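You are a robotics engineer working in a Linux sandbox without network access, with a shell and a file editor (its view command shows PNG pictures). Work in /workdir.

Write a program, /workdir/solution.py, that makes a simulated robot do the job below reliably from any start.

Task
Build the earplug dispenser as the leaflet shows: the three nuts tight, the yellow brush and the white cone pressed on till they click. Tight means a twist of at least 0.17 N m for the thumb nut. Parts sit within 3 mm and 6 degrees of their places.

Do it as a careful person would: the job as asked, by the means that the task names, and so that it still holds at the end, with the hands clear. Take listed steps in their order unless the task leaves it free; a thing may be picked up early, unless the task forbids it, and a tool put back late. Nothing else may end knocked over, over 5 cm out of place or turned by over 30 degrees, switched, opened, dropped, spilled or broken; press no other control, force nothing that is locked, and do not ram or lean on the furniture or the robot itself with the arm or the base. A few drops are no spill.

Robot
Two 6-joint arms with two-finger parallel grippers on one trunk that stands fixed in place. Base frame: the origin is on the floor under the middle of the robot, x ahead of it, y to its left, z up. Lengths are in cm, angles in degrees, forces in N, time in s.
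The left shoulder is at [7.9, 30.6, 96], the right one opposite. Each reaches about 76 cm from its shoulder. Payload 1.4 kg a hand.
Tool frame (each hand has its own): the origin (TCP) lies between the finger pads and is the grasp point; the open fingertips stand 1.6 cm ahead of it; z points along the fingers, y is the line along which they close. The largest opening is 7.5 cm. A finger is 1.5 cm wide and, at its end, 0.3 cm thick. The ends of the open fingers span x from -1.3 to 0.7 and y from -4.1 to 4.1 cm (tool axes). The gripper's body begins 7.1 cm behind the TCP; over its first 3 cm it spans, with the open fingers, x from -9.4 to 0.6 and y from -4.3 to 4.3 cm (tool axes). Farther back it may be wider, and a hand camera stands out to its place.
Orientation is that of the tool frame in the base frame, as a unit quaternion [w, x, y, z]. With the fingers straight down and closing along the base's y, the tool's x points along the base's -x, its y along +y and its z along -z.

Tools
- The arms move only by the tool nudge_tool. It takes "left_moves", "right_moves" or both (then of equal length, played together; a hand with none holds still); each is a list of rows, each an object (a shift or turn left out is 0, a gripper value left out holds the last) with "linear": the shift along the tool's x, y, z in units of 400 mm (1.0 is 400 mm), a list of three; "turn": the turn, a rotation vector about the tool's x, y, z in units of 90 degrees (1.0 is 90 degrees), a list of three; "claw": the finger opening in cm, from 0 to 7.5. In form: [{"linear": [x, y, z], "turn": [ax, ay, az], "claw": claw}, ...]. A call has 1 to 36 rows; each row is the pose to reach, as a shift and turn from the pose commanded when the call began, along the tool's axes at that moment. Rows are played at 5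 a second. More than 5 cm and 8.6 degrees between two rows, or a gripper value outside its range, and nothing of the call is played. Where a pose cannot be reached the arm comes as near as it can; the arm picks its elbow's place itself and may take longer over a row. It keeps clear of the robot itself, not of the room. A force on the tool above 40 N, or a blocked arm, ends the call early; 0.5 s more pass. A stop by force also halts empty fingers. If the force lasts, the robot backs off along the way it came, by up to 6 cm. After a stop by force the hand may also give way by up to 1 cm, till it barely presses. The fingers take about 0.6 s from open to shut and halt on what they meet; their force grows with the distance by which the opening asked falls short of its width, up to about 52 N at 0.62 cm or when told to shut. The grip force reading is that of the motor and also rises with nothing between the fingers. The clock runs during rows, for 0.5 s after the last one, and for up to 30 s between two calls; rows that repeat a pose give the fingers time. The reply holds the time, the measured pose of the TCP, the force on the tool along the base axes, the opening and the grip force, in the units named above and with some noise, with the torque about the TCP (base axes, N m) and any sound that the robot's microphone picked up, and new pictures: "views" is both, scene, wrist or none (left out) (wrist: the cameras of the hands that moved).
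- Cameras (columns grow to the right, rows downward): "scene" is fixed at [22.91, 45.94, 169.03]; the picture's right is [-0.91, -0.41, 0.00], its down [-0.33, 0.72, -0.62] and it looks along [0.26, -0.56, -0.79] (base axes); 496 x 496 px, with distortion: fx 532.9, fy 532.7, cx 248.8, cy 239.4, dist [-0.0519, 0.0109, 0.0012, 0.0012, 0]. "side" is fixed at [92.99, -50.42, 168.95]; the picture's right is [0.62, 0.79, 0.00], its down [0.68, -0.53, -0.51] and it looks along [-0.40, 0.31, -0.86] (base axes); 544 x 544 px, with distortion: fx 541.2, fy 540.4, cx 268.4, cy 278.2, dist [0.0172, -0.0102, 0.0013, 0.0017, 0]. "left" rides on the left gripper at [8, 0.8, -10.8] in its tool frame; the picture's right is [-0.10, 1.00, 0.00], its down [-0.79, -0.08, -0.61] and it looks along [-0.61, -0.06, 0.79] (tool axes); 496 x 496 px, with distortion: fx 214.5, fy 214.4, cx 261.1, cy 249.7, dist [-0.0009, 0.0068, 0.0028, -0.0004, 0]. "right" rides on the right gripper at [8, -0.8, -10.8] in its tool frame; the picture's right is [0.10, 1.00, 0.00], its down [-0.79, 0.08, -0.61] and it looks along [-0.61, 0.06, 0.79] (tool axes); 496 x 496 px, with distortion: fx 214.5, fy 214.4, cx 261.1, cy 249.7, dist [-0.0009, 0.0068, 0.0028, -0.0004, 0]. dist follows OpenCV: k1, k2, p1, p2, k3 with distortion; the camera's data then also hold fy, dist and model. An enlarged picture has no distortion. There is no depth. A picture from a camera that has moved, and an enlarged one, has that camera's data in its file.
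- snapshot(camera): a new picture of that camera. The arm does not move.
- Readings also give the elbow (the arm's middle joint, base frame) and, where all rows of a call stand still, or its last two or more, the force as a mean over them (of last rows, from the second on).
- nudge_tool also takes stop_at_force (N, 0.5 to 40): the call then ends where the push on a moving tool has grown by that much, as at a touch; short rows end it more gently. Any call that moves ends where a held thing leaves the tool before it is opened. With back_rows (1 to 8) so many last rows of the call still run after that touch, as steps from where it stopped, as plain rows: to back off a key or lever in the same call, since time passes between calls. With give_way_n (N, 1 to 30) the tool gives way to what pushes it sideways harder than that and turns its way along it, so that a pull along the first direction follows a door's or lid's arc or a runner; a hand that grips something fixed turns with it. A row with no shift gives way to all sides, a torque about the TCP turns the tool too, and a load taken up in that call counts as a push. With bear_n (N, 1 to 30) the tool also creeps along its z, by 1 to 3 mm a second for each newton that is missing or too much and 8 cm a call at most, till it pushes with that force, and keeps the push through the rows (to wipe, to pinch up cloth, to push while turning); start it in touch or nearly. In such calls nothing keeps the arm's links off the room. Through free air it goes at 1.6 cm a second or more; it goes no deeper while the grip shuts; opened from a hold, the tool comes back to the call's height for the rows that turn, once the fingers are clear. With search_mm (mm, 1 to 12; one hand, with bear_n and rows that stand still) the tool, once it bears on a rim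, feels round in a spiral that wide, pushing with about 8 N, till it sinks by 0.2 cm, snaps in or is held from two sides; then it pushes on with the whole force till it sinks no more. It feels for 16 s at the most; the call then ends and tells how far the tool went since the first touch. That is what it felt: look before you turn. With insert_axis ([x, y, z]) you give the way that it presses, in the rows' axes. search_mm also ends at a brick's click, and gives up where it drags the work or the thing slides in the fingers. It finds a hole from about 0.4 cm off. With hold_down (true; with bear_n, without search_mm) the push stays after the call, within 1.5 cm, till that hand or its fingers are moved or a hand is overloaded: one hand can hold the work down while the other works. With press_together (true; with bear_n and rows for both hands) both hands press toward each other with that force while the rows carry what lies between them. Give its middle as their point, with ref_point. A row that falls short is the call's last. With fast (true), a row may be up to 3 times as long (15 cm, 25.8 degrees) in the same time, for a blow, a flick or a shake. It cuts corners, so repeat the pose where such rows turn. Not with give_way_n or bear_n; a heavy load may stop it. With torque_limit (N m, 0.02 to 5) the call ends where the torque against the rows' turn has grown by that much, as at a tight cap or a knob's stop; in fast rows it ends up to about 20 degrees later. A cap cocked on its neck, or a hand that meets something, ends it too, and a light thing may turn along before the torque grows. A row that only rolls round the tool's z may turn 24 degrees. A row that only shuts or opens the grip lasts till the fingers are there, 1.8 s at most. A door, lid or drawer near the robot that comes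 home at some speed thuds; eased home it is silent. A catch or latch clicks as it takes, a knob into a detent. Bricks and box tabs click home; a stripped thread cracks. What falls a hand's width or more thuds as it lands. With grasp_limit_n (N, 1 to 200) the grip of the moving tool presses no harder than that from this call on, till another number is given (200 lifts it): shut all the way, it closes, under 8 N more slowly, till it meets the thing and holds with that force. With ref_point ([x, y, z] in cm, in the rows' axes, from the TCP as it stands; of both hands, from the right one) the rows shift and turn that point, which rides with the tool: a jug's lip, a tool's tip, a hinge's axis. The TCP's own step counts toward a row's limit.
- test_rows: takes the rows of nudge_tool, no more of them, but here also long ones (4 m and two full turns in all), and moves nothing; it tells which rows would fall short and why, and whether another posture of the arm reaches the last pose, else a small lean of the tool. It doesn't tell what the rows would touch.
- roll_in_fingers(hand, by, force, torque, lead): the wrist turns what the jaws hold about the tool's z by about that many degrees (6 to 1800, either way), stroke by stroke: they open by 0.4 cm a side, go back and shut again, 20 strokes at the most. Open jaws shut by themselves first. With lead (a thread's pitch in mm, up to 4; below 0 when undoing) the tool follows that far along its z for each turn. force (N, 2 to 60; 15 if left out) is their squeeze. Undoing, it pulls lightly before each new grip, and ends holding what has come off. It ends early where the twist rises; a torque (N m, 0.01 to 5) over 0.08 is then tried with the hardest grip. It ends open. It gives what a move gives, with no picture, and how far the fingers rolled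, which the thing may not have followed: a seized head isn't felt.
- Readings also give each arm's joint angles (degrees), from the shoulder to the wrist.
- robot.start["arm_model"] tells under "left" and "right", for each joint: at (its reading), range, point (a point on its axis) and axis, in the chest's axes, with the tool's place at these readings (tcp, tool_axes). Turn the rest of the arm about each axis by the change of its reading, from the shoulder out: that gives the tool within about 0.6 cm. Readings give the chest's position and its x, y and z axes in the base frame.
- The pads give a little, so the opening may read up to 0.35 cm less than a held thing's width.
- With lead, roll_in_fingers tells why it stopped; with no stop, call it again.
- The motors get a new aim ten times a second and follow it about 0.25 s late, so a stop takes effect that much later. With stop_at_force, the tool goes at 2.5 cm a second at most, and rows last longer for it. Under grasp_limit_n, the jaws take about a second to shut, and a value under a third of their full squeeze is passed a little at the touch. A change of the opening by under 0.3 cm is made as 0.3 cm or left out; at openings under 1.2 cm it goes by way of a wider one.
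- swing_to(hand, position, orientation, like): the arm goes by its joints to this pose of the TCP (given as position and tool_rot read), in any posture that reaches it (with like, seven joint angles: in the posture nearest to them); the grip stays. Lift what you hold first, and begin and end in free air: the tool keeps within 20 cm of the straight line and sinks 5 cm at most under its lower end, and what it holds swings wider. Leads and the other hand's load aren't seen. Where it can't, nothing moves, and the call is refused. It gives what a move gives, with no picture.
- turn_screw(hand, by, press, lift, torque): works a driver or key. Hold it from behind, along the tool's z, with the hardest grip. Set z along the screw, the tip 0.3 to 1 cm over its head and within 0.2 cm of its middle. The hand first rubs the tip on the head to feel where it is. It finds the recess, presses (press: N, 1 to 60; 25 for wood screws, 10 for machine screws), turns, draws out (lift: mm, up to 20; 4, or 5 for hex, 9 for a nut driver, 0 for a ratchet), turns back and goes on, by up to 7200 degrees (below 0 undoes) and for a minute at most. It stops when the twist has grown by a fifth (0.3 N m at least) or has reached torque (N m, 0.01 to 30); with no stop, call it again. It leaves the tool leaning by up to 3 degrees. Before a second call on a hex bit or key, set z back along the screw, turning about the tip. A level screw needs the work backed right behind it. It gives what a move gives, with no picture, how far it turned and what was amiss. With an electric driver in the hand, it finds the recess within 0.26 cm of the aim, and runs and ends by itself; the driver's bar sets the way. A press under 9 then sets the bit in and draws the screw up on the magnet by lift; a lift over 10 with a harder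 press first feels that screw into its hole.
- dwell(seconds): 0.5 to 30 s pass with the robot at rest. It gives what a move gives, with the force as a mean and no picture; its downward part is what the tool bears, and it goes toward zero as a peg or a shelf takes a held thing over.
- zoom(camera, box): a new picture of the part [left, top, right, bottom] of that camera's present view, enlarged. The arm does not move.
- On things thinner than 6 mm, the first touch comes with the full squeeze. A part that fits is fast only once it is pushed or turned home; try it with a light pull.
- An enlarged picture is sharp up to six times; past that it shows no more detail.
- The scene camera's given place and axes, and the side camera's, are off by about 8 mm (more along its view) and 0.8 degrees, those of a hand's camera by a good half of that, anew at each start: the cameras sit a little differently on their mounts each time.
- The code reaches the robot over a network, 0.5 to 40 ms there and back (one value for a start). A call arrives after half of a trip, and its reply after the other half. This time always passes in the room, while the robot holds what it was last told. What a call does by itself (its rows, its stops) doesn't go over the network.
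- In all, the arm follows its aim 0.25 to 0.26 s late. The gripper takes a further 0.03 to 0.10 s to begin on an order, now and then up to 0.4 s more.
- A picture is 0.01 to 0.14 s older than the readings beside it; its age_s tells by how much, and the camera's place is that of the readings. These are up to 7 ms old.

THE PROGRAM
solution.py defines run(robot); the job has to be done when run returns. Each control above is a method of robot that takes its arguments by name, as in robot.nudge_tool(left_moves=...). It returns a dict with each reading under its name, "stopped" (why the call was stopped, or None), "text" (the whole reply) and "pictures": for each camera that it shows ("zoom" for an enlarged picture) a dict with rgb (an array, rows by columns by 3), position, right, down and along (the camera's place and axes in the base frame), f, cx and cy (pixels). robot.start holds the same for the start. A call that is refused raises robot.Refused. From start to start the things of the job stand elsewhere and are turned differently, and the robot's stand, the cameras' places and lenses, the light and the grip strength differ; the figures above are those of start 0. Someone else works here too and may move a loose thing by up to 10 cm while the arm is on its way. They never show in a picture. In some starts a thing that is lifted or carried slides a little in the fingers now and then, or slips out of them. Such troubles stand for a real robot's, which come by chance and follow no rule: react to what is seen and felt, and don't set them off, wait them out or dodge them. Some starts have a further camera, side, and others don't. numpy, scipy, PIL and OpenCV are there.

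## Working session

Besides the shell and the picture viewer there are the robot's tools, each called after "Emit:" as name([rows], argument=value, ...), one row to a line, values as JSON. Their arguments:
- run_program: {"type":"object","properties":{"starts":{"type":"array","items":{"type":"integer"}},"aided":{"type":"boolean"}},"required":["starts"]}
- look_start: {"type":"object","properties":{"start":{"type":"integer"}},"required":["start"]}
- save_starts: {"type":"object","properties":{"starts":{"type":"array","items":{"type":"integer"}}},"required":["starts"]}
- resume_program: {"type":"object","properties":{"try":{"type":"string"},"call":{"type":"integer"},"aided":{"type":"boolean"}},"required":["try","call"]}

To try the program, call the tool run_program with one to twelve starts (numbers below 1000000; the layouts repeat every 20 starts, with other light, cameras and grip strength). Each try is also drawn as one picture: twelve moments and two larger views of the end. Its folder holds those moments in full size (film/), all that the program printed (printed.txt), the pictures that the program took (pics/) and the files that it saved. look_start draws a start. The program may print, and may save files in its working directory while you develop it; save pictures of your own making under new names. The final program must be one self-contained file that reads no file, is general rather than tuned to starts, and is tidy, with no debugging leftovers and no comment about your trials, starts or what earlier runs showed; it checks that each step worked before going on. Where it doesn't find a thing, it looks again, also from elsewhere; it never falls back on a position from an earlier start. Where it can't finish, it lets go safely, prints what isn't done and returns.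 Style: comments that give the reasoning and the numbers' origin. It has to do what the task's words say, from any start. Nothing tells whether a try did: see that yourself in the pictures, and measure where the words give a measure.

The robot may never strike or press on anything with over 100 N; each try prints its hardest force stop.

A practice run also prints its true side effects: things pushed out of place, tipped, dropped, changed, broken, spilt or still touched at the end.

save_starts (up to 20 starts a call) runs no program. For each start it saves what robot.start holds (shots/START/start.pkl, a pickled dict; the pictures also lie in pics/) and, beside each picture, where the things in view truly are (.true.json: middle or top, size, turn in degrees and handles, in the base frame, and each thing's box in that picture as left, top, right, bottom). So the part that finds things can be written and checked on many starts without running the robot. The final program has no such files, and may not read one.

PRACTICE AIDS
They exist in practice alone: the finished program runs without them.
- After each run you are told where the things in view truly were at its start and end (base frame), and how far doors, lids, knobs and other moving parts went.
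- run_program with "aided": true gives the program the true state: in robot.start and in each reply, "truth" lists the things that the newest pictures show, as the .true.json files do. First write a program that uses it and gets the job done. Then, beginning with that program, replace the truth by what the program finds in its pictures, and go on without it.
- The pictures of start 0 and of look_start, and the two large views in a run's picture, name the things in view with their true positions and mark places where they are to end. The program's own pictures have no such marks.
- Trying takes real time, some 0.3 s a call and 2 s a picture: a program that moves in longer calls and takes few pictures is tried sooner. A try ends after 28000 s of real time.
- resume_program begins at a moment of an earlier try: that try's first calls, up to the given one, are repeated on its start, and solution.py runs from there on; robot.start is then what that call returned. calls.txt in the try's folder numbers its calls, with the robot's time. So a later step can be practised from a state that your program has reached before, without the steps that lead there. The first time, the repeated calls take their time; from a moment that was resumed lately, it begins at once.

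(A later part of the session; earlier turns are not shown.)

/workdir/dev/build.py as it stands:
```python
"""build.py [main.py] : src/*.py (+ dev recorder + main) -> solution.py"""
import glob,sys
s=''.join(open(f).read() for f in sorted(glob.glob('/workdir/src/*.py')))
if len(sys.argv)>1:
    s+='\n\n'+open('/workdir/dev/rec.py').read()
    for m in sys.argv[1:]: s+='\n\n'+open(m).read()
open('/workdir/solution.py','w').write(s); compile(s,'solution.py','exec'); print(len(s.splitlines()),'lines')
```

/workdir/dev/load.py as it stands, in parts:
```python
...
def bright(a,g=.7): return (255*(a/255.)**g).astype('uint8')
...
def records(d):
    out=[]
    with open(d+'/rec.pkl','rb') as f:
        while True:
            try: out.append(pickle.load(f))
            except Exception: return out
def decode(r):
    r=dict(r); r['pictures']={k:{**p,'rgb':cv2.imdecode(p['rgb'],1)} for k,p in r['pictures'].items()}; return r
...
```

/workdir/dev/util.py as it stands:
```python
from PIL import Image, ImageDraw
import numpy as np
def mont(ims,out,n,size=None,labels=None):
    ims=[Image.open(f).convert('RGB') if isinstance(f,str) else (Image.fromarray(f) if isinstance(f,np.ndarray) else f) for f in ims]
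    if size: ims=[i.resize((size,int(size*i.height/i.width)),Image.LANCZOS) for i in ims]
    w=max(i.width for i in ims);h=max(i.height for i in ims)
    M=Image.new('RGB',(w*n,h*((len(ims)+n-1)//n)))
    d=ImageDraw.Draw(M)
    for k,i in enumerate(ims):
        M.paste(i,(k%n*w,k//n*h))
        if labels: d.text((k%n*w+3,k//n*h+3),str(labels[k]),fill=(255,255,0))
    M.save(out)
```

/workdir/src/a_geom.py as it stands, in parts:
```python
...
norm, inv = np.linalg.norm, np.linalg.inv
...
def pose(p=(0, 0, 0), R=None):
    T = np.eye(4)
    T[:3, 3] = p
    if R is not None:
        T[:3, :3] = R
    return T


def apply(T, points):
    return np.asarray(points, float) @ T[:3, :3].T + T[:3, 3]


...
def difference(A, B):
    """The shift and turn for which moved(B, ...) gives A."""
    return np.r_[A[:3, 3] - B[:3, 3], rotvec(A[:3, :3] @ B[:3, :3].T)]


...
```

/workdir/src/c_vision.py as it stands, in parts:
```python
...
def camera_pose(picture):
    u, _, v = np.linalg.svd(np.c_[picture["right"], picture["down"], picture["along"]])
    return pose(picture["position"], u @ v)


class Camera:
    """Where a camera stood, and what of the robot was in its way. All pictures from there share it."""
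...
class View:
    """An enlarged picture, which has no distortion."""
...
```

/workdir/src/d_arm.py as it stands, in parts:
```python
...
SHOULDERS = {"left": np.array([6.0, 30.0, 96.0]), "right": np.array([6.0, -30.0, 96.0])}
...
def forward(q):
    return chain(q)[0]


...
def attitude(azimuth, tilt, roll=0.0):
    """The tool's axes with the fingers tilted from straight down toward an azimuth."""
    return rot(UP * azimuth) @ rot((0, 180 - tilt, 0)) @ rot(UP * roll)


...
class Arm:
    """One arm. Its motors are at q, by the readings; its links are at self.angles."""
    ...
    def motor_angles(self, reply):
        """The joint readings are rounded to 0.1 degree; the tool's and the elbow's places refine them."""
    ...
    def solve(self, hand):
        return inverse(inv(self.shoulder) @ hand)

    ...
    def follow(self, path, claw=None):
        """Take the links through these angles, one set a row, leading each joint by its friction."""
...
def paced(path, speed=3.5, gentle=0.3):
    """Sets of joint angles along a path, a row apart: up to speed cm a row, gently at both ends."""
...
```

```bash
cd /workdir/dev && cat > /tmp/t.py <<'E'
import sys; sys.path.insert(0,'/workdir/dev')
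from load import *
ims=[]
for s in (0,20):
    D,Z=pickle.load(open(f'/workdir/runs/007_start{s}/cal.pkl','rb'))
    for k,v in Z.items(): print(k,type(v), v.keys() if isinstance(v,dict) else [type(x) for x in v])
E
python /tmp/t.py | head -8; grep -n "Z\[" /workdir/runs/007_start0/solution.py; grep -n "def zoomat" -A10 /workdir/runs/007_start0/solution.py
```

```text
('scene', 'full') <class 'dict'> dict_keys(['position', 'right', 'down', 'along', 'f', 'cx', 'cy', 'fy', 'dist', 'model', 'age_s', 'rgb'])
('scene', 'base') <class 'dict'> dict_keys(['position', 'right', 'down', 'along', 'f', 'cx', 'cy', 'age_s', 'rgb'])
('scene', 'l') <class 'dict'> dict_keys(['position', 'right', 'down', 'along', 'f', 'cx', 'cy', 'age_s', 'rgb'])
('scene', 'r') <class 'dict'> dict_keys(['position', 'right', 'down', 'along', 'f', 'cx', 'cy', 'age_s', 'rgb'])
('side', 'full') <class 'dict'> dict_keys(['position', 'right', 'down', 'along', 'f', 'cx', 'cy', 'fy', 'dist', 'model', 'age_s', 'rgb'])
('side', 'base') <class 'dict'> dict_keys(['position', 'right', 'down', 'along', 'f', 'cx', 'cy', 'age_s', 'rgb'])
('side', 'l') <class 'dict'> dict_keys(['position', 'right', 'down', 'along', 'f', 'cx', 'cy', 'age_s', 'rgb'])
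('side', 'r') <class 'dict'> dict_keys(['position', 'right', 'down', 'along', 'f', 'cx', 'cy', 'age_s', 'rgb'])
104:        Z[cam,'full']=robot.snapshot(camera=cam)['pictures'][cam]
105:        for n,X,sz in [('base',(60,-11.5,79),27),('l',(57,14,76),34),('r',(57,-34,76),34)]: Z[cam,n]=zoomat(robot,cam,X,sz)
30:def zoomat(robot,cam,X,sz,p=None):
31-    p=p or robot.start['pictures'][cam]; W=p['rgb'].shape[0]
32-    u,v,z=proj(p,X); h=min(W/2,max(W/12,sz/2*p['f']/z))
33-    u=np.clip(u,h,W-h);v=np.clip(v,h,W-h)
34-    return robot.zoom(camera=cam,box=[u-h,v-h,u+h,v+h])['pictures']['zoom']
35-def rx(a):c,s=np.cos(a),np.sin(a);return np.array([[1,0,0],[0,c,-s],[0,s,c]])
36-YS={'left':30.,'right':-30.}
37-def fk(q,side,jac=False):
38-    q=np.radians(q); p=np.array([6,YS[side],96.]); R=rz(q[0]); P=[p];A=[R[:,2]]
39-    for off,rot,ax,a in zip([(2,0,0),(0,0,26.4),(24.5,0,6),(7.4,0,0),(0,0,0)],[ry,ry,ry,rz,rx],[1,1,1,2,0],q[1:]):
40-        p=p+R@off; R=R@rot(a); P.append(p);A.append(R[:,ax])
```

```bash
cd /workdir && cat > dev/m_hand.py <<'E'
def zoomat(robot,cam,X,sz):
    p=robot.start['pictures'][cam]; W=p['rgb'].shape[0]; l=apply(inv(camera_pose(p)),X); u,v=p['cx']+p['f']*l[0]/l[2],p['cy']+p['f']*l[1]/l[2]
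    h=min(W/2,max(W/12,sz/2*p['f']/l[2])); u=np.clip(u,h,W-h);v=np.clip(v,h,W-h)
    return robot.zoom(camera=cam,box=[u-h,v-h,u+h,v+h])['pictures']['zoom']
def main(robot):
    arms={s:Arm(robot,s,np.eye(4)) for s in('left','right')}
    A=arms['left']; A.follow(paced([A.angles,[60,-15,15,75,0,0]])); A=arms['right']
    for (az,t,r),w in(((20,90,0),7.5),((20,90,70),7.5),((20,90,-70),1.6),((20,90,-30),1.6),((20,45,0),3),((-30,110,100),3)):
        th=A.solve(pose((62,-10,103),attitude(az,t,r)))[0]; A.follow(paced([A.angles,th]),w)
        for c in('scene','side'): zoomat(robot,c,apply(A.hand,(-2,0,-11)),34)
E
python dev/build.py dev/m_hand.py
```

```text
1053 lines
```

Emit:
run_program(starts=[0], aided=true)

```text
start 0: the program ran to its end; ended at 36 s after 22 calls; force stops 0; side effects: none; picture: runs/012_start0/film.png
truly, at the start (base frame, cm): catch cup middle [46.5, 3.0, 76.4], turned -90.0 degrees; long sleeve middle [39.1, 12.1, 74.8], turned 90.0 degrees; long sleeve middle [41.6, 15.3, 77.3], turned -70.0 degrees; long sleeve middle [75.1, 17.4, 76.2], turned 20.0 degrees; axle plate middle [62.6, 7.0, 77.1], turned -90.0 degrees; glide ring middle [54.0, 20.5, 76.2], turned -90.0 degrees; dosing wheel middle [65.0, 20.0, 77.5], turned -90.0 degrees; short sleeve middle [40.7, -34.5, 75.5], turned -83.0 degrees; short sleeve middle [44.1, -27.0, 76.6], turned 16.0 degrees; short sleeve middle [50.5, -35.5, 76.6], turned -90.0 degrees; collar plate middle [62.6, -30.5, 76.0], turned -90.0 degrees; hopper tube middle [66.0, -52.2, 78.7], turned -2.0 degrees; hopper lid middle [55.0, -44.5, 76.6], turned -90.0 degrees; sign card middle [45.0, -6.5, 77.2], turned -90.0 degrees; thumb nut middle [40.5, -15.0, 75.0], turned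 94.0 degrees; thumb nut middle [48.0, -18.2, 75.9], turned -78.0 degrees
truly, at the end (base frame, cm): catch cup middle [46.5, 3.0, 76.4], turned -90.0 degrees; long sleeve middle [39.1, 12.1, 74.8], turned 90.0 degrees; long sleeve middle [41.6, 15.3, 77.3], turned -70.0 degrees; long sleeve middle [75.1, 17.4, 76.2], turned 20.0 degrees; axle plate middle [62.6, 7.0, 77.1], turned -90.0 degrees; glide ring middle [54.0, 20.5, 76.2], turned -90.0 degrees; dosing wheel middle [65.0, 20.0, 77.5], turned -90.0 degrees; short sleeve middle [40.7, -34.5, 75.5], turned -83.0 degrees; short sleeve middle [44.1, -27.0, 76.6], turned 16.0 degrees; short sleeve middle [50.5, -35.5, 76.6], turned -90.0 degrees; collar plate middle [62.6, -30.5, 76.0], turned -90.0 degrees; hopper tube middle [66.0, -52.2, 78.7], turned -2.0 degrees; hopper lid middle [55.0, -44.5, 76.6], turned -90.0 degrees; sign card middle [45.0, -6.5, 77.2], turned -90.0 degrees; thumb nut middle [40.5, -15.0, 75.0], turned 94.0 degrees; thumb nut middle [48.0, -18.2, 75.9], turned -78.0 degrees
 real 46 {'swing_to': (3, 3), 'nudge_tool': (7, 30), 'zoom': (12, 14)}
```

```bash
cd /workdir/dev && cat > hand1.py <<'E'
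from load import *
R=records('/workdir/runs/012_start0'); HV=[]
A=Arm.__new__(Arm); A.side='right'
for n,k,r in R:
    if 'right_gripper_width' in r: w=r['right_gripper_width']; q=A.motor_angles(r); H=pose(SHOULDERS['right'])@forward(q)
    if n=='zoom': p=decode(r)['pictures']['zoom']; HV.append((View(p,Camera(camera_pose(p))),H,w,q))
if __name__=='__main__':
    mont([bright(v.rgb,.5) for v,H,w,q in HV],'/tmp/a.png',4,size=480)
E
python hand1.py
```

```text
(no output)
```

View /tmp/a.png

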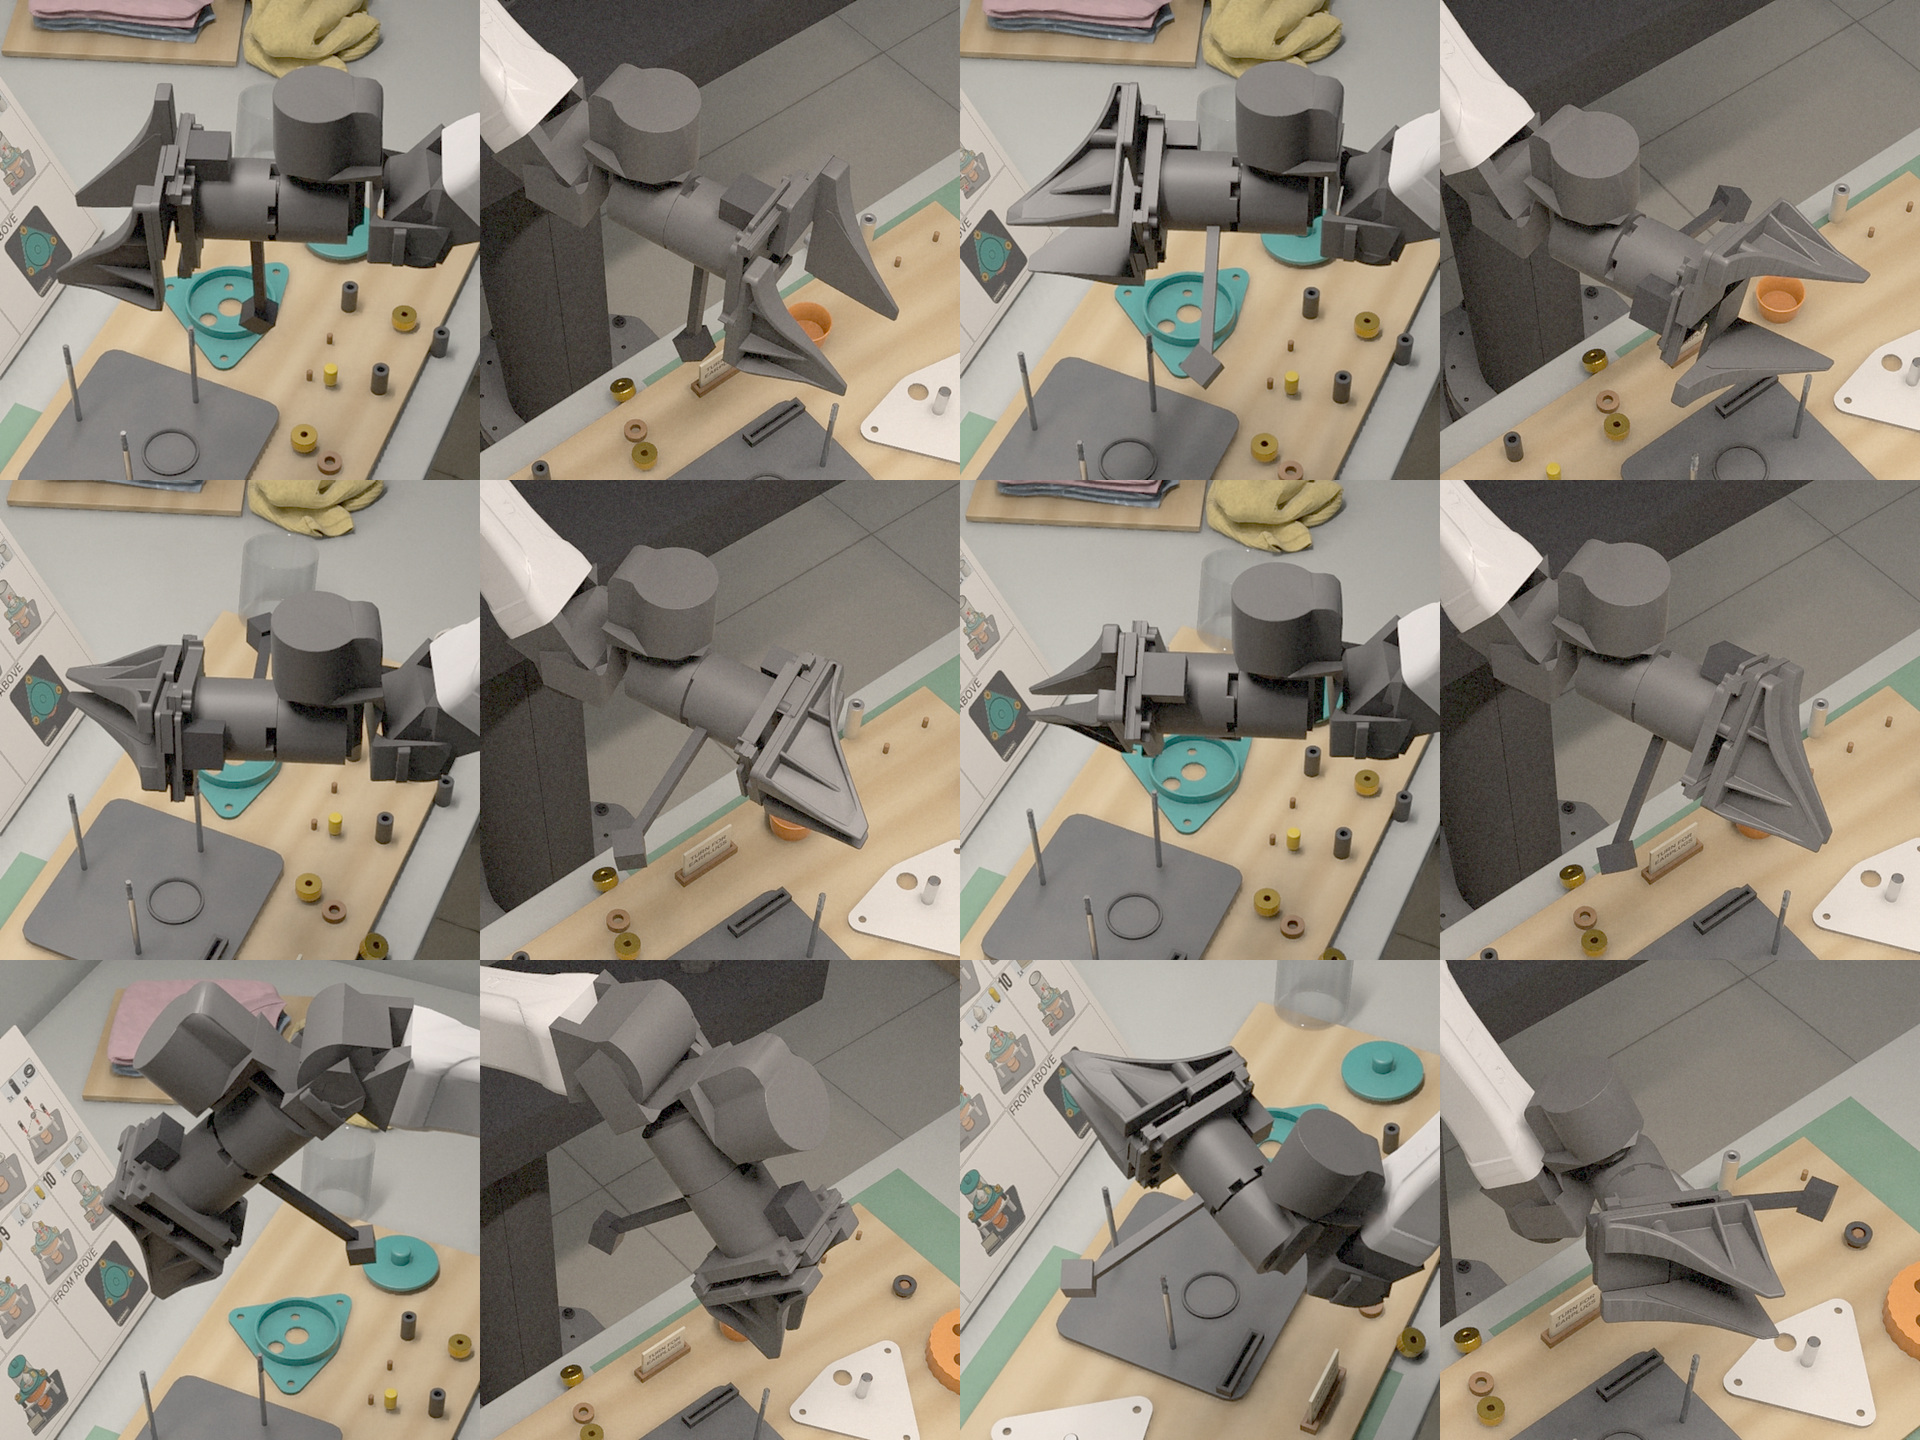

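Emit:
run_program(starts=[0,1,2,4], aided=true)

```text
start 0: the program ran to its end; ended at 338 s after 182 calls; force stops 0; side effects: none; picture: runs/013_start0/film.png
truly, at the start (base frame, cm): catch cup middle [46.5, 3.0, 76.4], turned -90.0 degrees; long sleeve middle [39.1, 12.1, 74.8], turned 90.0 degrees; long sleeve middle [41.6, 15.3, 77.3], turned -70.0 degrees; long sleeve middle [75.1, 17.4, 76.2], turned 20.0 degrees; axle plate middle [62.6, 7.0, 77.1], turned -90.0 degrees; glide ring middle [54.0, 20.5, 76.2], turned -90.0 degrees; dosing wheel middle [65.0, 20.0, 77.5], turned -90.0 degrees; short sleeve middle [40.7, -34.5, 75.5], turned -83.0 degrees; short sleeve middle [44.1, -27.0, 76.6], turned 16.0 degrees; short sleeve middle [50.5, -35.5, 76.6], turned -90.0 degrees; collar plate middle [62.6, -30.5, 76.0], turned -90.0 degrees; hopper tube middle [66.0, -52.2, 78.7], turned -2.0 degrees; hopper lid middle [55.0, -44.5, 76.6], turned -90.0 degrees; sign card middle [45.0, -6.5, 77.2], turned -90.0 degrees; thumb nut middle [40.5, -15.0, 75.0], turned 94.0 degrees; thumb nut middle [48.0, -18.2, 75.9], turned -78.0 degrees
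truly, at the end (base frame, cm): catch cup middle [46.5, 3.0, 76.4], turned -90.0 degrees; long sleeve middle [39.1, 12.1, 74.8], turned 90.0 degrees; long sleeve middle [41.6, 15.3, 77.3], turned -70.0 degrees; long sleeve middle [75.1, 17.4, 76.2], turned 20.0 degrees; axle plate middle [62.6, 7.0, 77.1], turned -90.0 degrees; glide ring middle [54.0, 20.5, 76.2], turned -90.0 degrees; dosing wheel middle [65.0, 20.0, 77.5], turned -90.0 degrees; short sleeve middle [40.7, -34.5, 75.5], turned -83.0 degrees; short sleeve middle [44.1, -27.0, 76.6], turned 16.0 degrees; short sleeve middle [50.5, -35.5, 76.6], turned -90.0 degrees; collar plate middle [62.6, -30.5, 76.0], turned -90.0 degrees; hopper tube middle [66.0, -52.2, 78.7], turned -2.0 degrees; hopper lid middle [55.0, -44.5, 76.6], turned -90.0 degrees; sign card middle [45.0, -6.5, 77.2], turned -90.0 degrees; thumb nut middle [40.5, -15.0, 75.0], turned 94.0 degrees; thumb nut middle [48.0, -18.2, 75.9], turned -78.0 degrees
(2, True, '/workdir/runs/013_start0', 'MemTotal:        4080368 kB\nMemFree:         3412900 kB\nMemA', 'vm') real 318 {'swing_to': (2, 1), 'nudge_tool': (180, 316)}

start 1: the program ran to its end; ended at 347 s after 182 calls; force stops 0; side effects: none; picture: runs/013_start1/film.png
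truly, at the start (base frame, cm): catch cup middle [46.5, 3.0, 76.4], turned -90.0 degrees; long sleeve middle [39.2, 23.7, 74.8], turned 87.0 degrees; long sleeve middle [41.8, 12.6, 77.3], turned 132.0 degrees; long sleeve middle [46.8, 25.0, 77.3], turned 133.0 degrees; axle plate middle [62.6, 7.0, 77.1], turned -90.0 degrees; glide ring middle [54.0, 20.5, 76.2], turned -90.0 degrees; dosing wheel middle [65.0, 20.0, 77.5], turned -90.0 degrees; short sleeve middle [50.5, -25.5, 76.6], turned -90.0 degrees; short sleeve middle [53.5, -35.2, 76.6], turned -178.0 degrees; short sleeve middle [50.5, -35.5, 76.6], turned -90.0 degrees; collar plate middle [62.6, -30.5, 76.0], turned -90.0 degrees; hopper tube middle [70.4, -46.0, 79.1], turned 105.0 degrees; hopper lid middle [54.4, -48.0, 76.6], turned 28.0 degrees; sign card middle [45.0, -6.5, 77.2], turned -90.0 degrees; thumb nut middle [74.7, -26.3, 74.8], turned 179.0 degrees; thumb nut middle [47.8, -21.3, 75.9], turned 115.0 degrees
truly, at the end (base frame, cm): catch cup middle [46.5, 3.0, 76.4], turned -90.0 degrees; long sleeve middle [39.2, 23.7, 74.8], turned 87.0 degrees; long sleeve middle [41.8, 12.6, 77.3], turned 132.0 degrees; long sleeve middle [46.8, 25.0, 77.3], turned 133.0 degrees; axle plate middle [62.6, 7.0, 77.1], turned -90.0 degrees; glide ring middle [54.0, 20.5, 76.2], turned -90.0 degrees; dosing wheel middle [65.0, 20.0, 77.5], turned -90.0 degrees; short sleeve middle [50.5, -25.5, 76.6], turned -90.0 degrees; short sleeve middle [53.5, -35.2, 76.6], turned -178.0 degrees; short sleeve middle [50.5, -35.5, 76.6], turned -90.0 degrees; collar plate middle [62.6, -30.5, 76.0], turned -90.0 degrees; hopper tube middle [70.4, -46.0, 79.1], turned 105.0 degrees; hopper lid middle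 [54.4, -48.0, 76.6], turned 28.0 degrees; sign card middle [45.0, -6.5, 77.2], turned -90.0 degrees; thumb nut middle [74.7, -26.3, 74.8], turned 179.0 degrees; thumb nut middle [47.8, -21.3, 75.9], turned 115.0 degrees
(2, True, '/workdir/runs/013_start1', 'MemTotal:        4080368 kB\nMemFree:         3502396 kB\nMemA', 'vm') real 328 {'swing_to': (2, 1), 'nudge_tool': (180, 326)}

start 2: the program ran to its end; ended at 344 s after 182 calls; force stops 0; side effects: none; picture: runs/013_start2/film.png
truly, at the start (base frame, cm): catch cup middle [46.5, 3.0, 76.4], turned -90.0 degrees; long sleeve middle [39.6, 15.8, 76.2], turned 37.0 degrees; long sleeve middle [72.6, 25.1, 76.2], turned -119.0 degrees; long sleeve middle [48.1, -12.5, 77.3], turned -51.0 degrees; axle plate middle [62.6, 7.0, 77.1], turned -90.0 degrees; glide ring middle [54.0, 20.5, 76.2], turned -90.0 degrees; dosing wheel middle [65.0, 20.0, 77.5], turned -90.0 degrees; short sleeve middle [39.2, -18.5, 74.8], turned 86.0 degrees; short sleeve middle [48.7, -32.6, 76.6], turned 6.0 degrees; short sleeve middle [50.5, -35.5, 76.6], turned -90.0 degrees; collar plate middle [62.6, -30.5, 76.0], turned -90.0 degrees; hopper tube middle [75.6, -41.4, 78.0], turned -30.0 degrees; hopper lid middle [50.4, -53.3, 76.1], turned -144.0 degrees; sign card middle [45.0, -6.5, 77.2], turned -90.0 degrees; thumb nut middle [47.8, -23.8, 75.9], turned -176.0 degrees; thumb nut middle [74.5, -26.3, 74.8], turned 156.0 degrees
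truly, at the end (base frame, cm): catch cup middle [46.5, 3.0, 76.4], turned -90.0 degrees; long sleeve middle [39.6, 15.8, 76.2], turned 37.0 degrees; long sleeve middle [72.6, 25.1, 76.2], turned -119.0 degrees; long sleeve middle [48.1, -12.5, 77.3], turned -51.0 degrees; axle plate middle [62.6, 7.0, 77.1], turned -90.0 degrees; glide ring middle [54.0, 20.5, 76.2], turned -90.0 degrees; dosing wheel middle [65.0, 20.0, 77.5], turned -90.0 degrees; short sleeve middle [39.2, -18.5, 74.8], turned 86.0 degrees; short sleeve middle [48.7, -32.6, 76.6], turned 6.0 degrees; short sleeve middle [50.5, -35.5, 76.6], turned -90.0 degrees; collar plate middle [62.6, -30.5, 76.0], turned -90.0 degrees; hopper tube middle [75.6, -41.4, 78.0], turned -30.0 degrees; hopper lid middle [50.4, -53.3, 76.1], turned -144.0 degrees; sign card middle [45.0, -6.5, 77.2], turned -90.0 degrees; thumb nut middle [47.8, -23.8, 75.9], turned -176.0 degrees; thumb nut middle [74.5, -26.3, 74.8], turned 156.0 degrees
(2, True, '/workdir/runs/013_start2', 'MemTotal:        4080368 kB\nMemFree:         3550940 kB\nMemA', 'vm') real 332 {'swing_to': (2, 1), 'nudge_tool': (180, 330)}

start 4: the program ran to its end; ended at 343 s after 182 calls; force stops 0; side effects: none; picture: runs/013_start4/film.png
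truly, at the start (base frame, cm): catch cup middle [46.5, 3.0, 76.4], turned -90.0 degrees; long sleeve middle [39.9, 10.1, 76.2], turned 110.0 degrees; long sleeve middle [56.0, 30.1, 76.2], turned -64.0 degrees; long sleeve middle [41.6, 19.8, 77.3], turned 67.0 degrees; axle plate middle [62.6, 7.0, 77.1], turned -90.0 degrees; glide ring middle [54.0, 20.5, 76.2], turned -90.0 degrees; dosing wheel middle [65.0, 20.0, 77.5], turned -90.0 degrees; short sleeve middle [41.6, -18.0, 76.6], turned -112.0 degrees; short sleeve middle [46.1, -20.0, 76.6], turned -28.0 degrees; short sleeve middle [48.5, -36.4, 76.6], turned 110.0 degrees; collar plate middle [62.6, -30.5, 76.0], turned -90.0 degrees; hopper tube middle [72.0, -50.7, 78.6], turned -87.0 degrees; hopper lid middle [57.0, -44.6, 76.6], turned 106.0 degrees; sign card middle [45.0, -6.5, 77.2], turned -90.0 degrees; thumb nut middle [45.7, -14.3, 75.9], turned -96.0 degrees; thumb nut middle [42.4, -24.6, 75.9], turned -66.0 degrees
truly, at the end (base frame, cm): catch cup middle [46.5, 3.0, 76.4], turned -90.0 degrees; long sleeve middle [39.9, 10.1, 76.2], turned 110.0 degrees; long sleeve middle [56.0, 30.1, 76.2], turned -64.0 degrees; long sleeve middle [41.6, 19.8, 77.3], turned 67.0 degrees; axle plate middle [62.6, 7.0, 77.1], turned -90.0 degrees; glide ring middle [54.0, 20.5, 76.2], turned -90.0 degrees; dosing wheel middle [65.0, 20.0, 77.5], turned -90.0 degrees; short sleeve middle [41.6, -18.0, 76.6], turned -112.0 degrees; short sleeve middle [46.1, -20.0, 76.6], turned -28.0 degrees; short sleeve middle [48.5, -36.4, 76.6], turned 110.0 degrees; collar plate middle [62.6, -30.5, 76.0], turned -90.0 degrees; hopper tube middle [72.0, -50.7, 78.6], turned -87.0 degrees; hopper lid middle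 [57.0, -44.6, 76.6], turned 106.0 degrees; sign card middle [45.0, -6.5, 77.2], turned -90.0 degrees; thumb nut middle [45.7, -14.3, 75.9], turned -96.0 degrees; thumb nut middle [42.4, -24.6, 75.9], turned -66.0 degrees
(2, True, '/workdir/runs/013_start4', 'MemTotal:        4080368 kB\nMemFree:         3459588 kB\nMemA', 'vm') real 326 {'swing_to': (2, 1), 'nudge_tool': (180, 324)}
```

```bash
cd /workdir/dev
cat > small1.py <<'E'
from load import *
import matplotlib; matplotlib.use('Agg'); import matplotlib.pyplot as plt
fig,ax=plt.subplots(4,6,figsize=(22,13))
for a,s in zip(ax,(0,1,2,4)):
    D=pickle.load(open(f'/workdir/runs/013_start{s}/small.pkl','rb'))
    for j in range(6):
        for i,(side,n,mode,q,d,c,q1,sg) in enumerate(D):
            if sg[j]:
                moved_=abs(q1[j]-q[j])>.06 or mode=='back'
                a[j].plot(i,c[j]-q1[j],{'big':'ks','direct':'r.','slow':'g.','back':'b.'}[mode] if moved_ else 'yx')
        a[j].set_xticks(range(0,181,15)); a[j].grid(); a[j].set_xticklabels([])
    print([np.percentile([abs(x[6][j]-x[3][j]) for x in D if not x[7][j]],[50,90,100]) for j in range(6)])
plt.tight_layout(); plt.savefig('/tmp/a.png',dpi=85)
E
python small1.py
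```

```text
Traceback (most recent call last):
  File "/workdir/dev/small1.py", line 2, in <module>
    import matplotlib; matplotlib.use('Agg'); import matplotlib.pyplot as plt
    ^^^^^^^^^^^^^^^^^
ModuleNotFoundError: No module named 'matplotlib'
```

View /tmp/a.png

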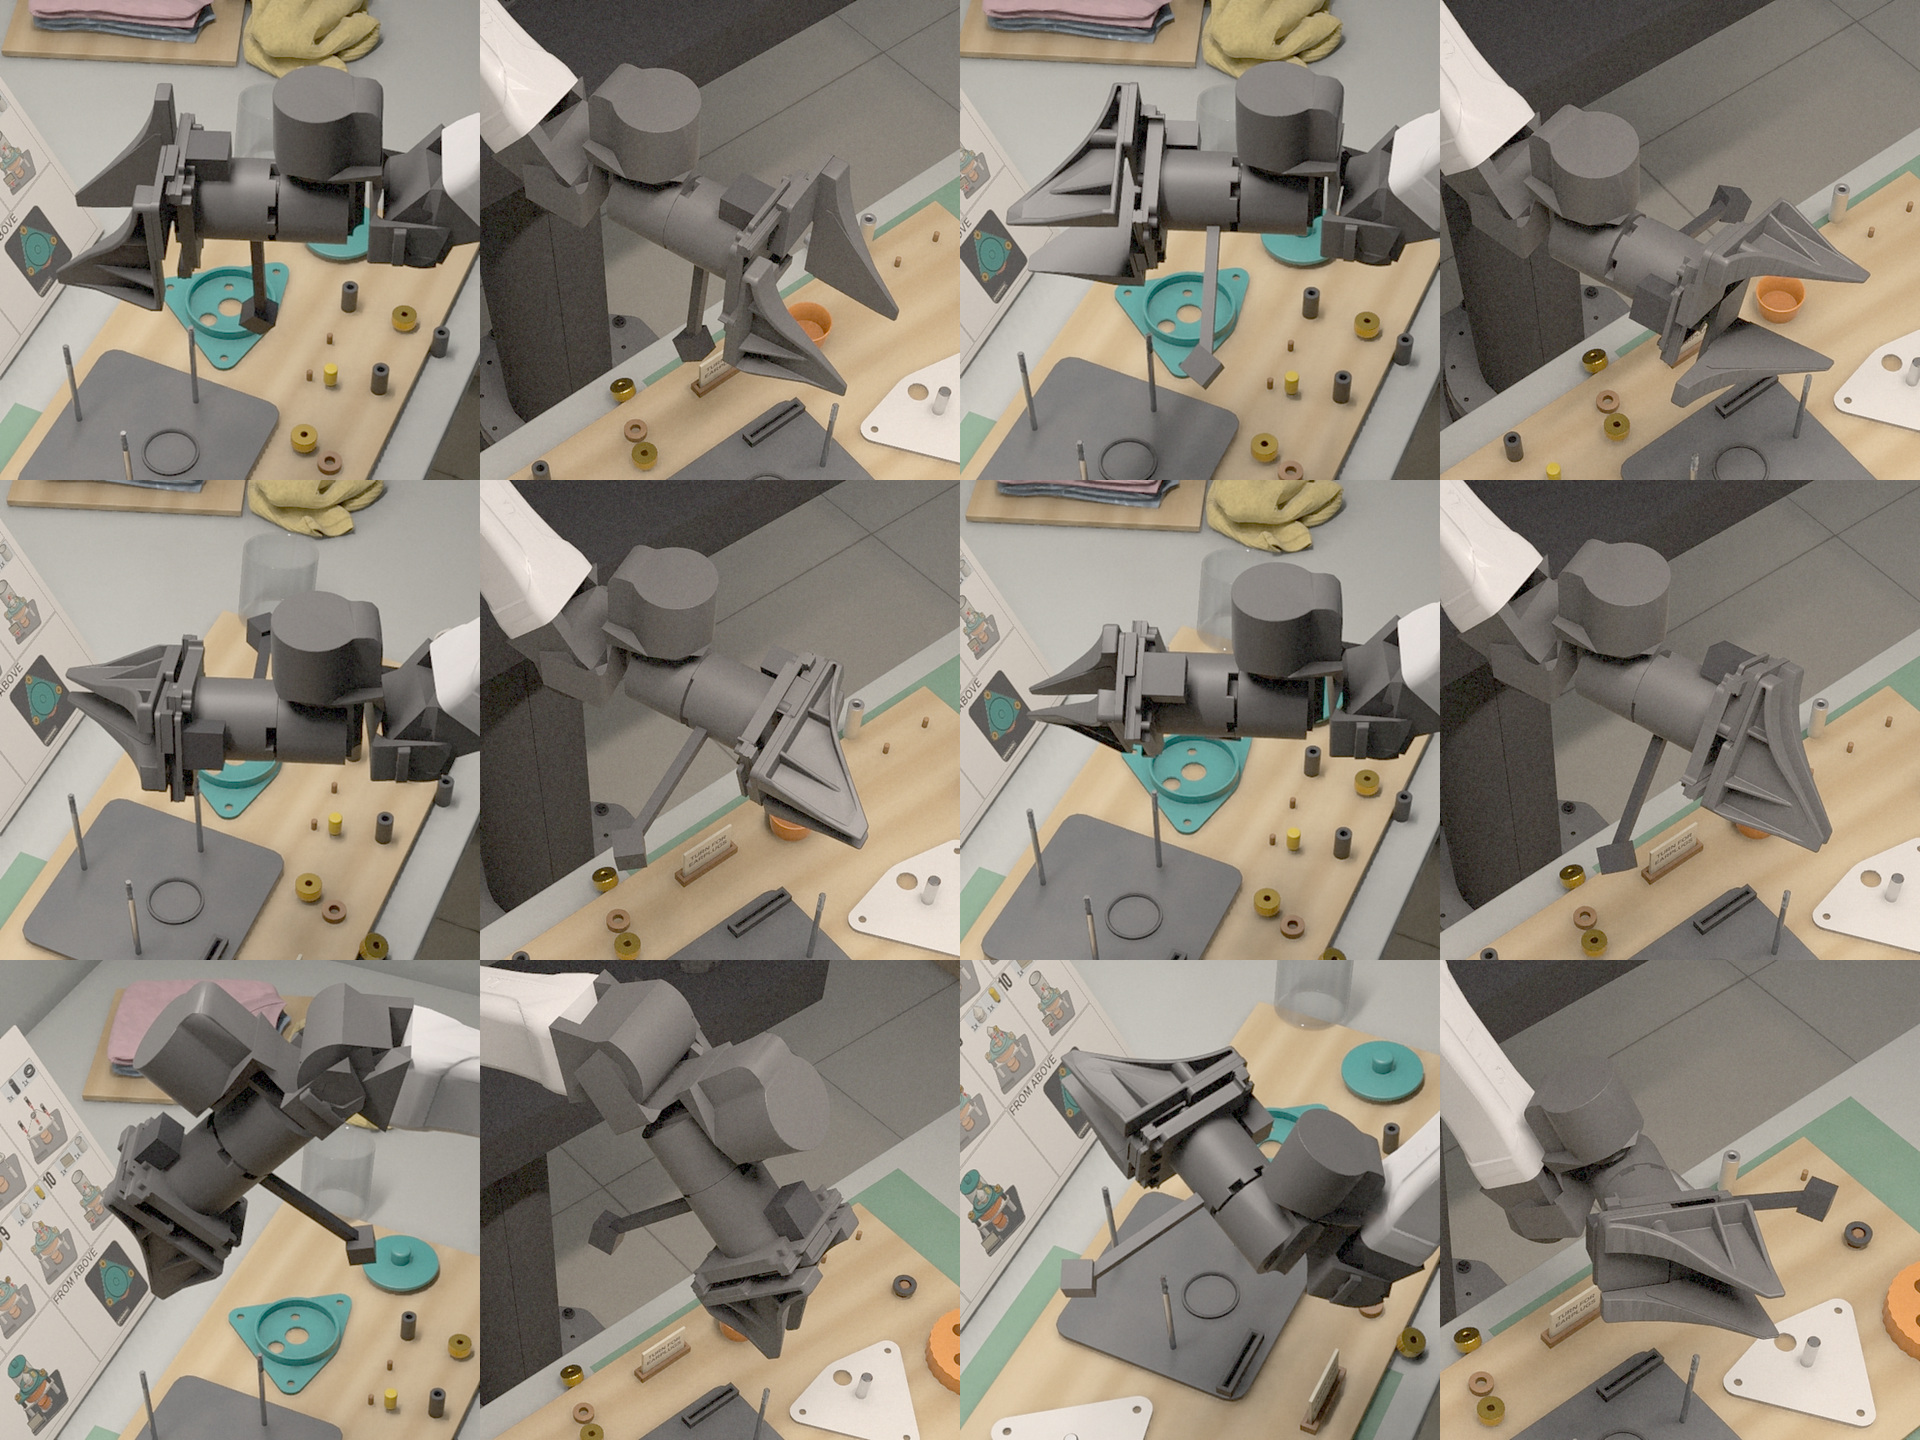

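```bash
cd /workdir/dev && cat >> util.py <<'E'
def plot(series,w=300,h=240,title=''):
    """series: list of (xs,ys,colour)"""
    import cv2
    im=np.full((h,w,3),255,'uint8'); X=np.concatenate([np.ravel(s[0]) for s in series]); Y=np.concatenate([np.ravel(s[1]) for s in series])
    fx=lambda x:int(28+(w-34)*(x-X.min())/(np.ptp(X)+1e-9)); fy=lambda y:int(h-14-(h-22)*(y-Y.min())/(np.ptp(Y)+1e-9))
    def ticks(V):
        st=10**np.floor(np.log10(np.ptp(V)/3+1e-9)); st*=[k for k in(1,2,5,10) if np.ptp(V)/st/k<=9][0]; return np.arange(np.ceil(V.min()/st)*st,V.max(),st)
    for y in ticks(Y): cv2.line(im,(26,fy(y)),(w,fy(y)),(210,)*3); cv2.putText(im,'%.3g'%round(y,6),(0,fy(y)+3),0,.3,(0,0,0))
    for x in ticks(X): cv2.line(im,(fx(x),0),(fx(x),h-12),(225,)*3); cv2.putText(im,'%.3g'%round(x,6),(fx(x)-6,h-2),0,.3,(0,0,0))
    for xs,ys,c in series:
        c={'r':(230,0,0),'g':(0,160,0),'b':(0,0,255),'k':(0,0,0),'y':(230,190,0),'m':(200,0,200),'c':(0,180,200)}[c]
        for x,y in zip(np.ravel(xs),np.ravel(ys)): cv2.circle(im,(fx(x),fy(y)),2 if len(X)<600 else 1,c,-1)
    cv2.putText(im,title,(32,10),0,.35,(0,0,0)); return im
E
cat > small1.py <<'E'
from load import *
ims=[]
for s in (0,1,2):
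    D=pickle.load(open(f'/workdir/runs/013_start{s}/small.pkl','rb'))
    for j in range(6):
        S=[]
        for i,(side,n,mode,q,d,c,q1,sg) in enumerate(D):
            if sg[j]:
                moved_=abs(q1[j]-q[j])>.06 or mode=='back'
                S.append((i/15,c[j]-q1[j],{'big':'k','direct':'r','slow':'g','back':'b'}[mode] if moved_ else 'y'))
        ims.append(plot(S,310,300,f'J{j+1}'))
    print([np.percentile([abs(x[6][j]-x[3][j]) for x in D if not x[7][j]],[50,90,100]) for j in range(6)])
mont(ims,'/tmp/a.png',6)
E
python small1.py
```

```text
[array([0.04, 0.09, 0.14]), array([0.03, 0.07, 0.2 ]), array([0.04, 0.22, 0.57]), array([0.01, 0.1 , 0.19]), array([0.03, 0.11, 0.13]), array([0.  , 0.01, 0.1 ])]
[array([0.05, 0.12, 0.16]), array([0.03, 0.12, 0.34]), array([0.07, 0.73, 1.36]), array([0.02, 0.19, 0.27]), array([0.07, 0.11, 0.21]), array([0.  , 0.1 , 0.11])]
[array([0.03, 0.09, 0.18]), array([0.02, 0.06, 0.16]), array([0.02, 0.11, 0.71]), array([0.02, 0.08, 0.11]), array([0.02, 0.11, 0.12]), array([0.  , 0.01, 0.1 ])]
```

View /tmp/a.png

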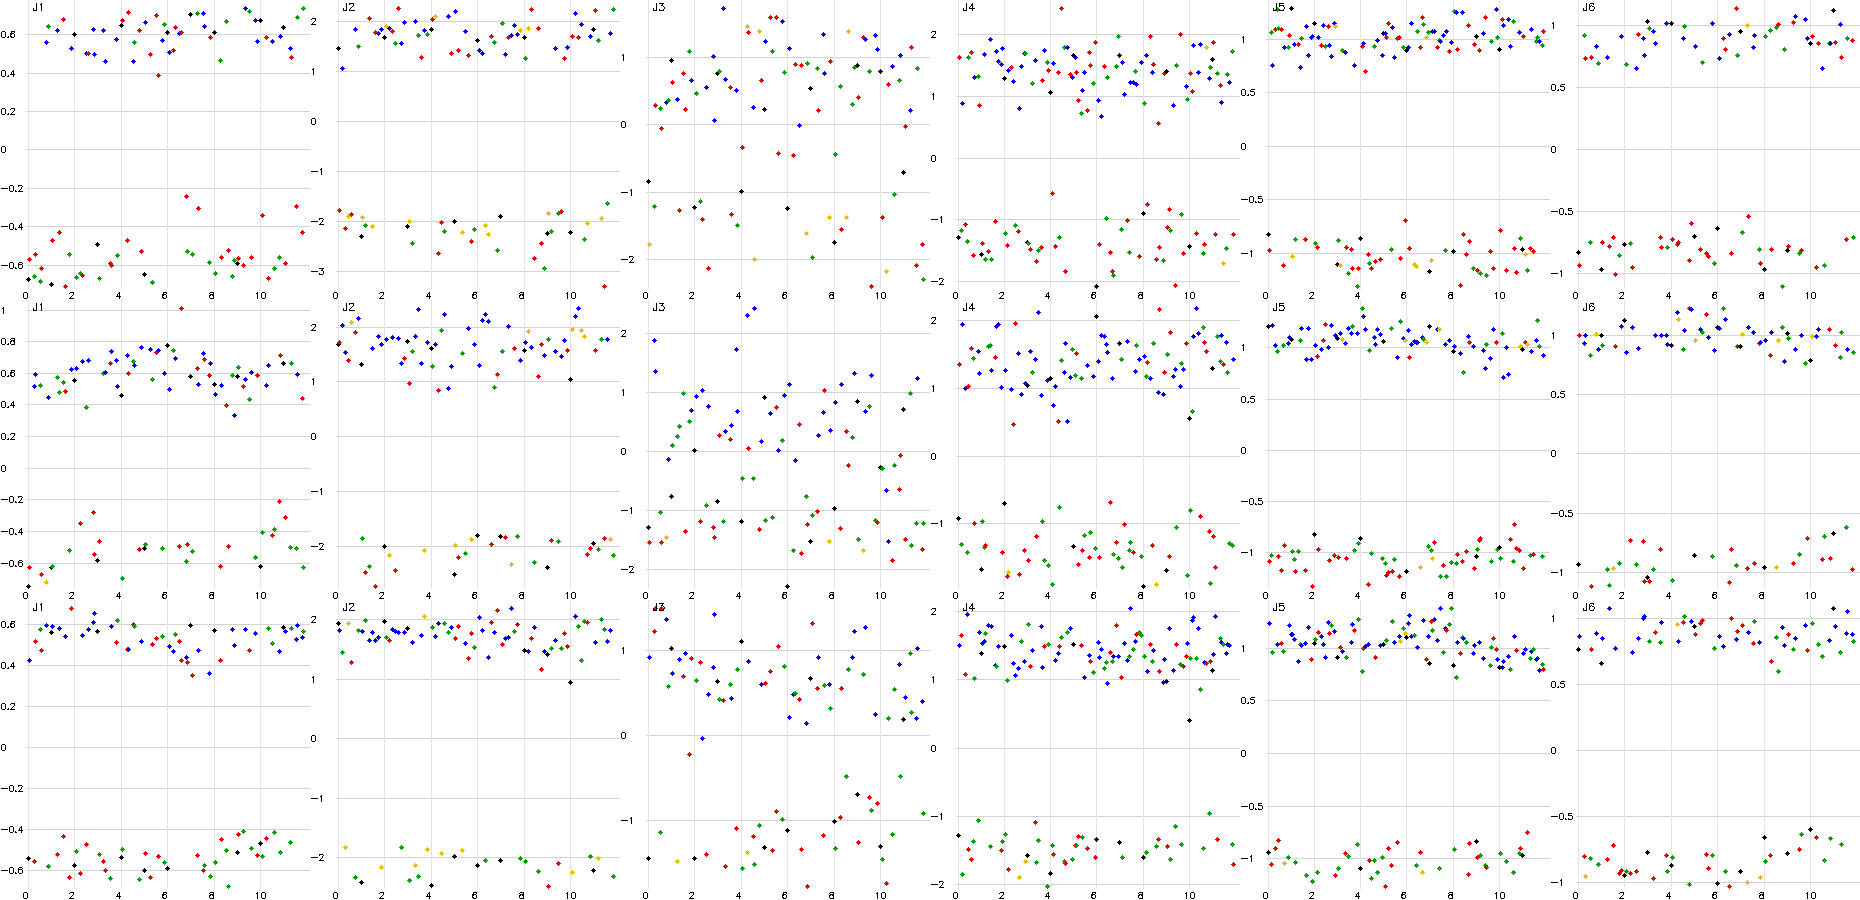

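```bash
cd /workdir/dev && cat > small2.py <<'E'
from load import *
ims=[]
for s in (0,1,2,4):
    D=pickle.load(open(f'/workdir/runs/013_start{s}/small.pkl','rb'))
    D=[x for x in D if x[0]=='right']; lag=np.array([x[5]-x[6] for x in D]); S=np.array([x[7] for x in D]); mv=np.array([(abs(x[6]-x[3])>.1)|(x[2]=='back') for x in D])&(S!=0)
    res=np.full(lag.shape,np.nan); f=np.zeros((2,6))
    for j in range(6):
        for k,sg in enumerate((1,-1)): m=mv[:,j]&(S[:,j]==sg); f[k,j]=lag[m,j].mean(); res[m,j]=lag[m,j]-f[k,j]
    print(s,f[0],f[1],'sd',np.nanstd(res,0))
    m=mv[:,1:4].all(1); print(' corr',np.corrcoef(res[m,1:4].T)[np.triu_indices(3,1)],m.sum())
    for mode in('big','direct','slow','back'):
        E=[]
        for x,r,ok in zip(D,res,m):
            if ok and x[2]==mode: q=x[6].copy(); q[0]=0; E.append(difference(forward(q+np.nan_to_num(r)),forward(q)))
        print('  ',mode,len(E),np.sqrt(np.mean(np.square(E),0)))
R=records('/workdir/runs/013_start0'); print(R[20][2]['text'])
E
python small2.py
```

```text
0 [0.6  1.7  0.7  1.41 1.   0.86] [-0.57 -2.15 -1.22 -1.38 -1.01 -0.79] sd [0.1  0.26 0.46 0.32 0.13 0.11]
 corr [-0.44  0.51 -0.66] 28
   big 8 [0.11 0.06 0.15 0.12 0.32 0.12]
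   direct 10 [0.11 0.11 0.25 0.06 0.28 0.1 ]
   slow 4 [0.16 0.04 0.2  0.14 0.35 0.16]
   back 6 [0.16 0.1  0.36 0.08 0.57 0.12]
1 [0.61 1.63 0.69 1.35 1.1  1.  ] [-0.54 -2.17 -1.11 -1.33 -1.08 -0.96] sd [0.1  0.35 0.6  0.34 0.12 0.11]
 corr [-0.4   0.51 -0.66] 38
   big 8 [0.1  0.08 0.15 0.12 0.21 0.1 ]
   direct 8 [0.17 0.08 0.38 0.09 0.48 0.13]
   slow 5 [0.05 0.09 0.16 0.11 0.21 0.06]
   back 17 [0.23 0.08 0.45 0.09 0.69 0.09]
2 [0.53 1.77 0.75 1.43 1.09 0.89] [-0.56 -2.19 -1.23 -1.49 -1.03 -0.89] sd [0.07 0.19 0.34 0.24 0.13 0.09]
 corr [-0.66  0.37 -0.56] 33
   big 8 [0.06 0.03 0.09 0.1  0.19 0.13]
   direct 6 [0.11 0.09 0.11 0.17 0.12 0.12]
   slow 7 [0.1  0.04 0.15 0.09 0.27 0.11]
   back 12 [0.13 0.06 0.17 0.08 0.31 0.11]
4 [0.58 1.72 0.51 1.41 0.99 0.93] [-0.61 -2.25 -1.36 -1.16 -0.93 -0.92] sd [0.08 0.27 0.43 0.27 0.12 0.13]
 corr [-0.55  0.3  -0.62] 28
   big 8 [0.13 0.05 0.17 0.1  0.39 0.16]
   direct 6 [0.15 0.09 0.24 0.08 0.21 0.09]
   slow 7 [0.11 0.06 0.23 0.1  0.37 0.12]
   back 7 [0.12 0.07 0.15 0.07 0.24 0.11]
clock: 36.5
left_position: [30.12, 38.73, 96.5]
left_tool_rot: [-0.017, -0.007, 1.0, 0.005]
left_ft_force: [-0.1, -0.1, 0.4]
left_wrist_torque: [0.0, 0.01, 0.02]
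left_gripper_width: 7.49
left_grip_force: 0.1
left_joint angles: [-16.6, 7.4, 0.0, 100.5, 73.8, 91.1, -15.8]
left_elbow: [11.2, 31.47, 122.2]
right_position: [52.07, -64.9, 90.48]
right_tool_rot: [0.341, 0.274, 0.892, -0.112]
right_ft_force: [2.3, -0.9, 0.9]
right_wrist_torque: [-0.02, -0.02, -0.01]
right_gripper_width: 1.98
right_grip_force: 0.1
right_joint angles: [-37.3, 43.2, 0.0, 69.7, 25.1, 88.6, -2.7]
right_elbow: [22.0, -42.21, 115.29]
right joints allow a turn about the tool's z of: [120.0, -110.0]
chest position: [-0.0, 0.01, 96.0]
chest axes: [[1.0, 0.0, 0.0], [0.0, 1.0, 0.0], [0.0, 0.0, 1.0]]
```

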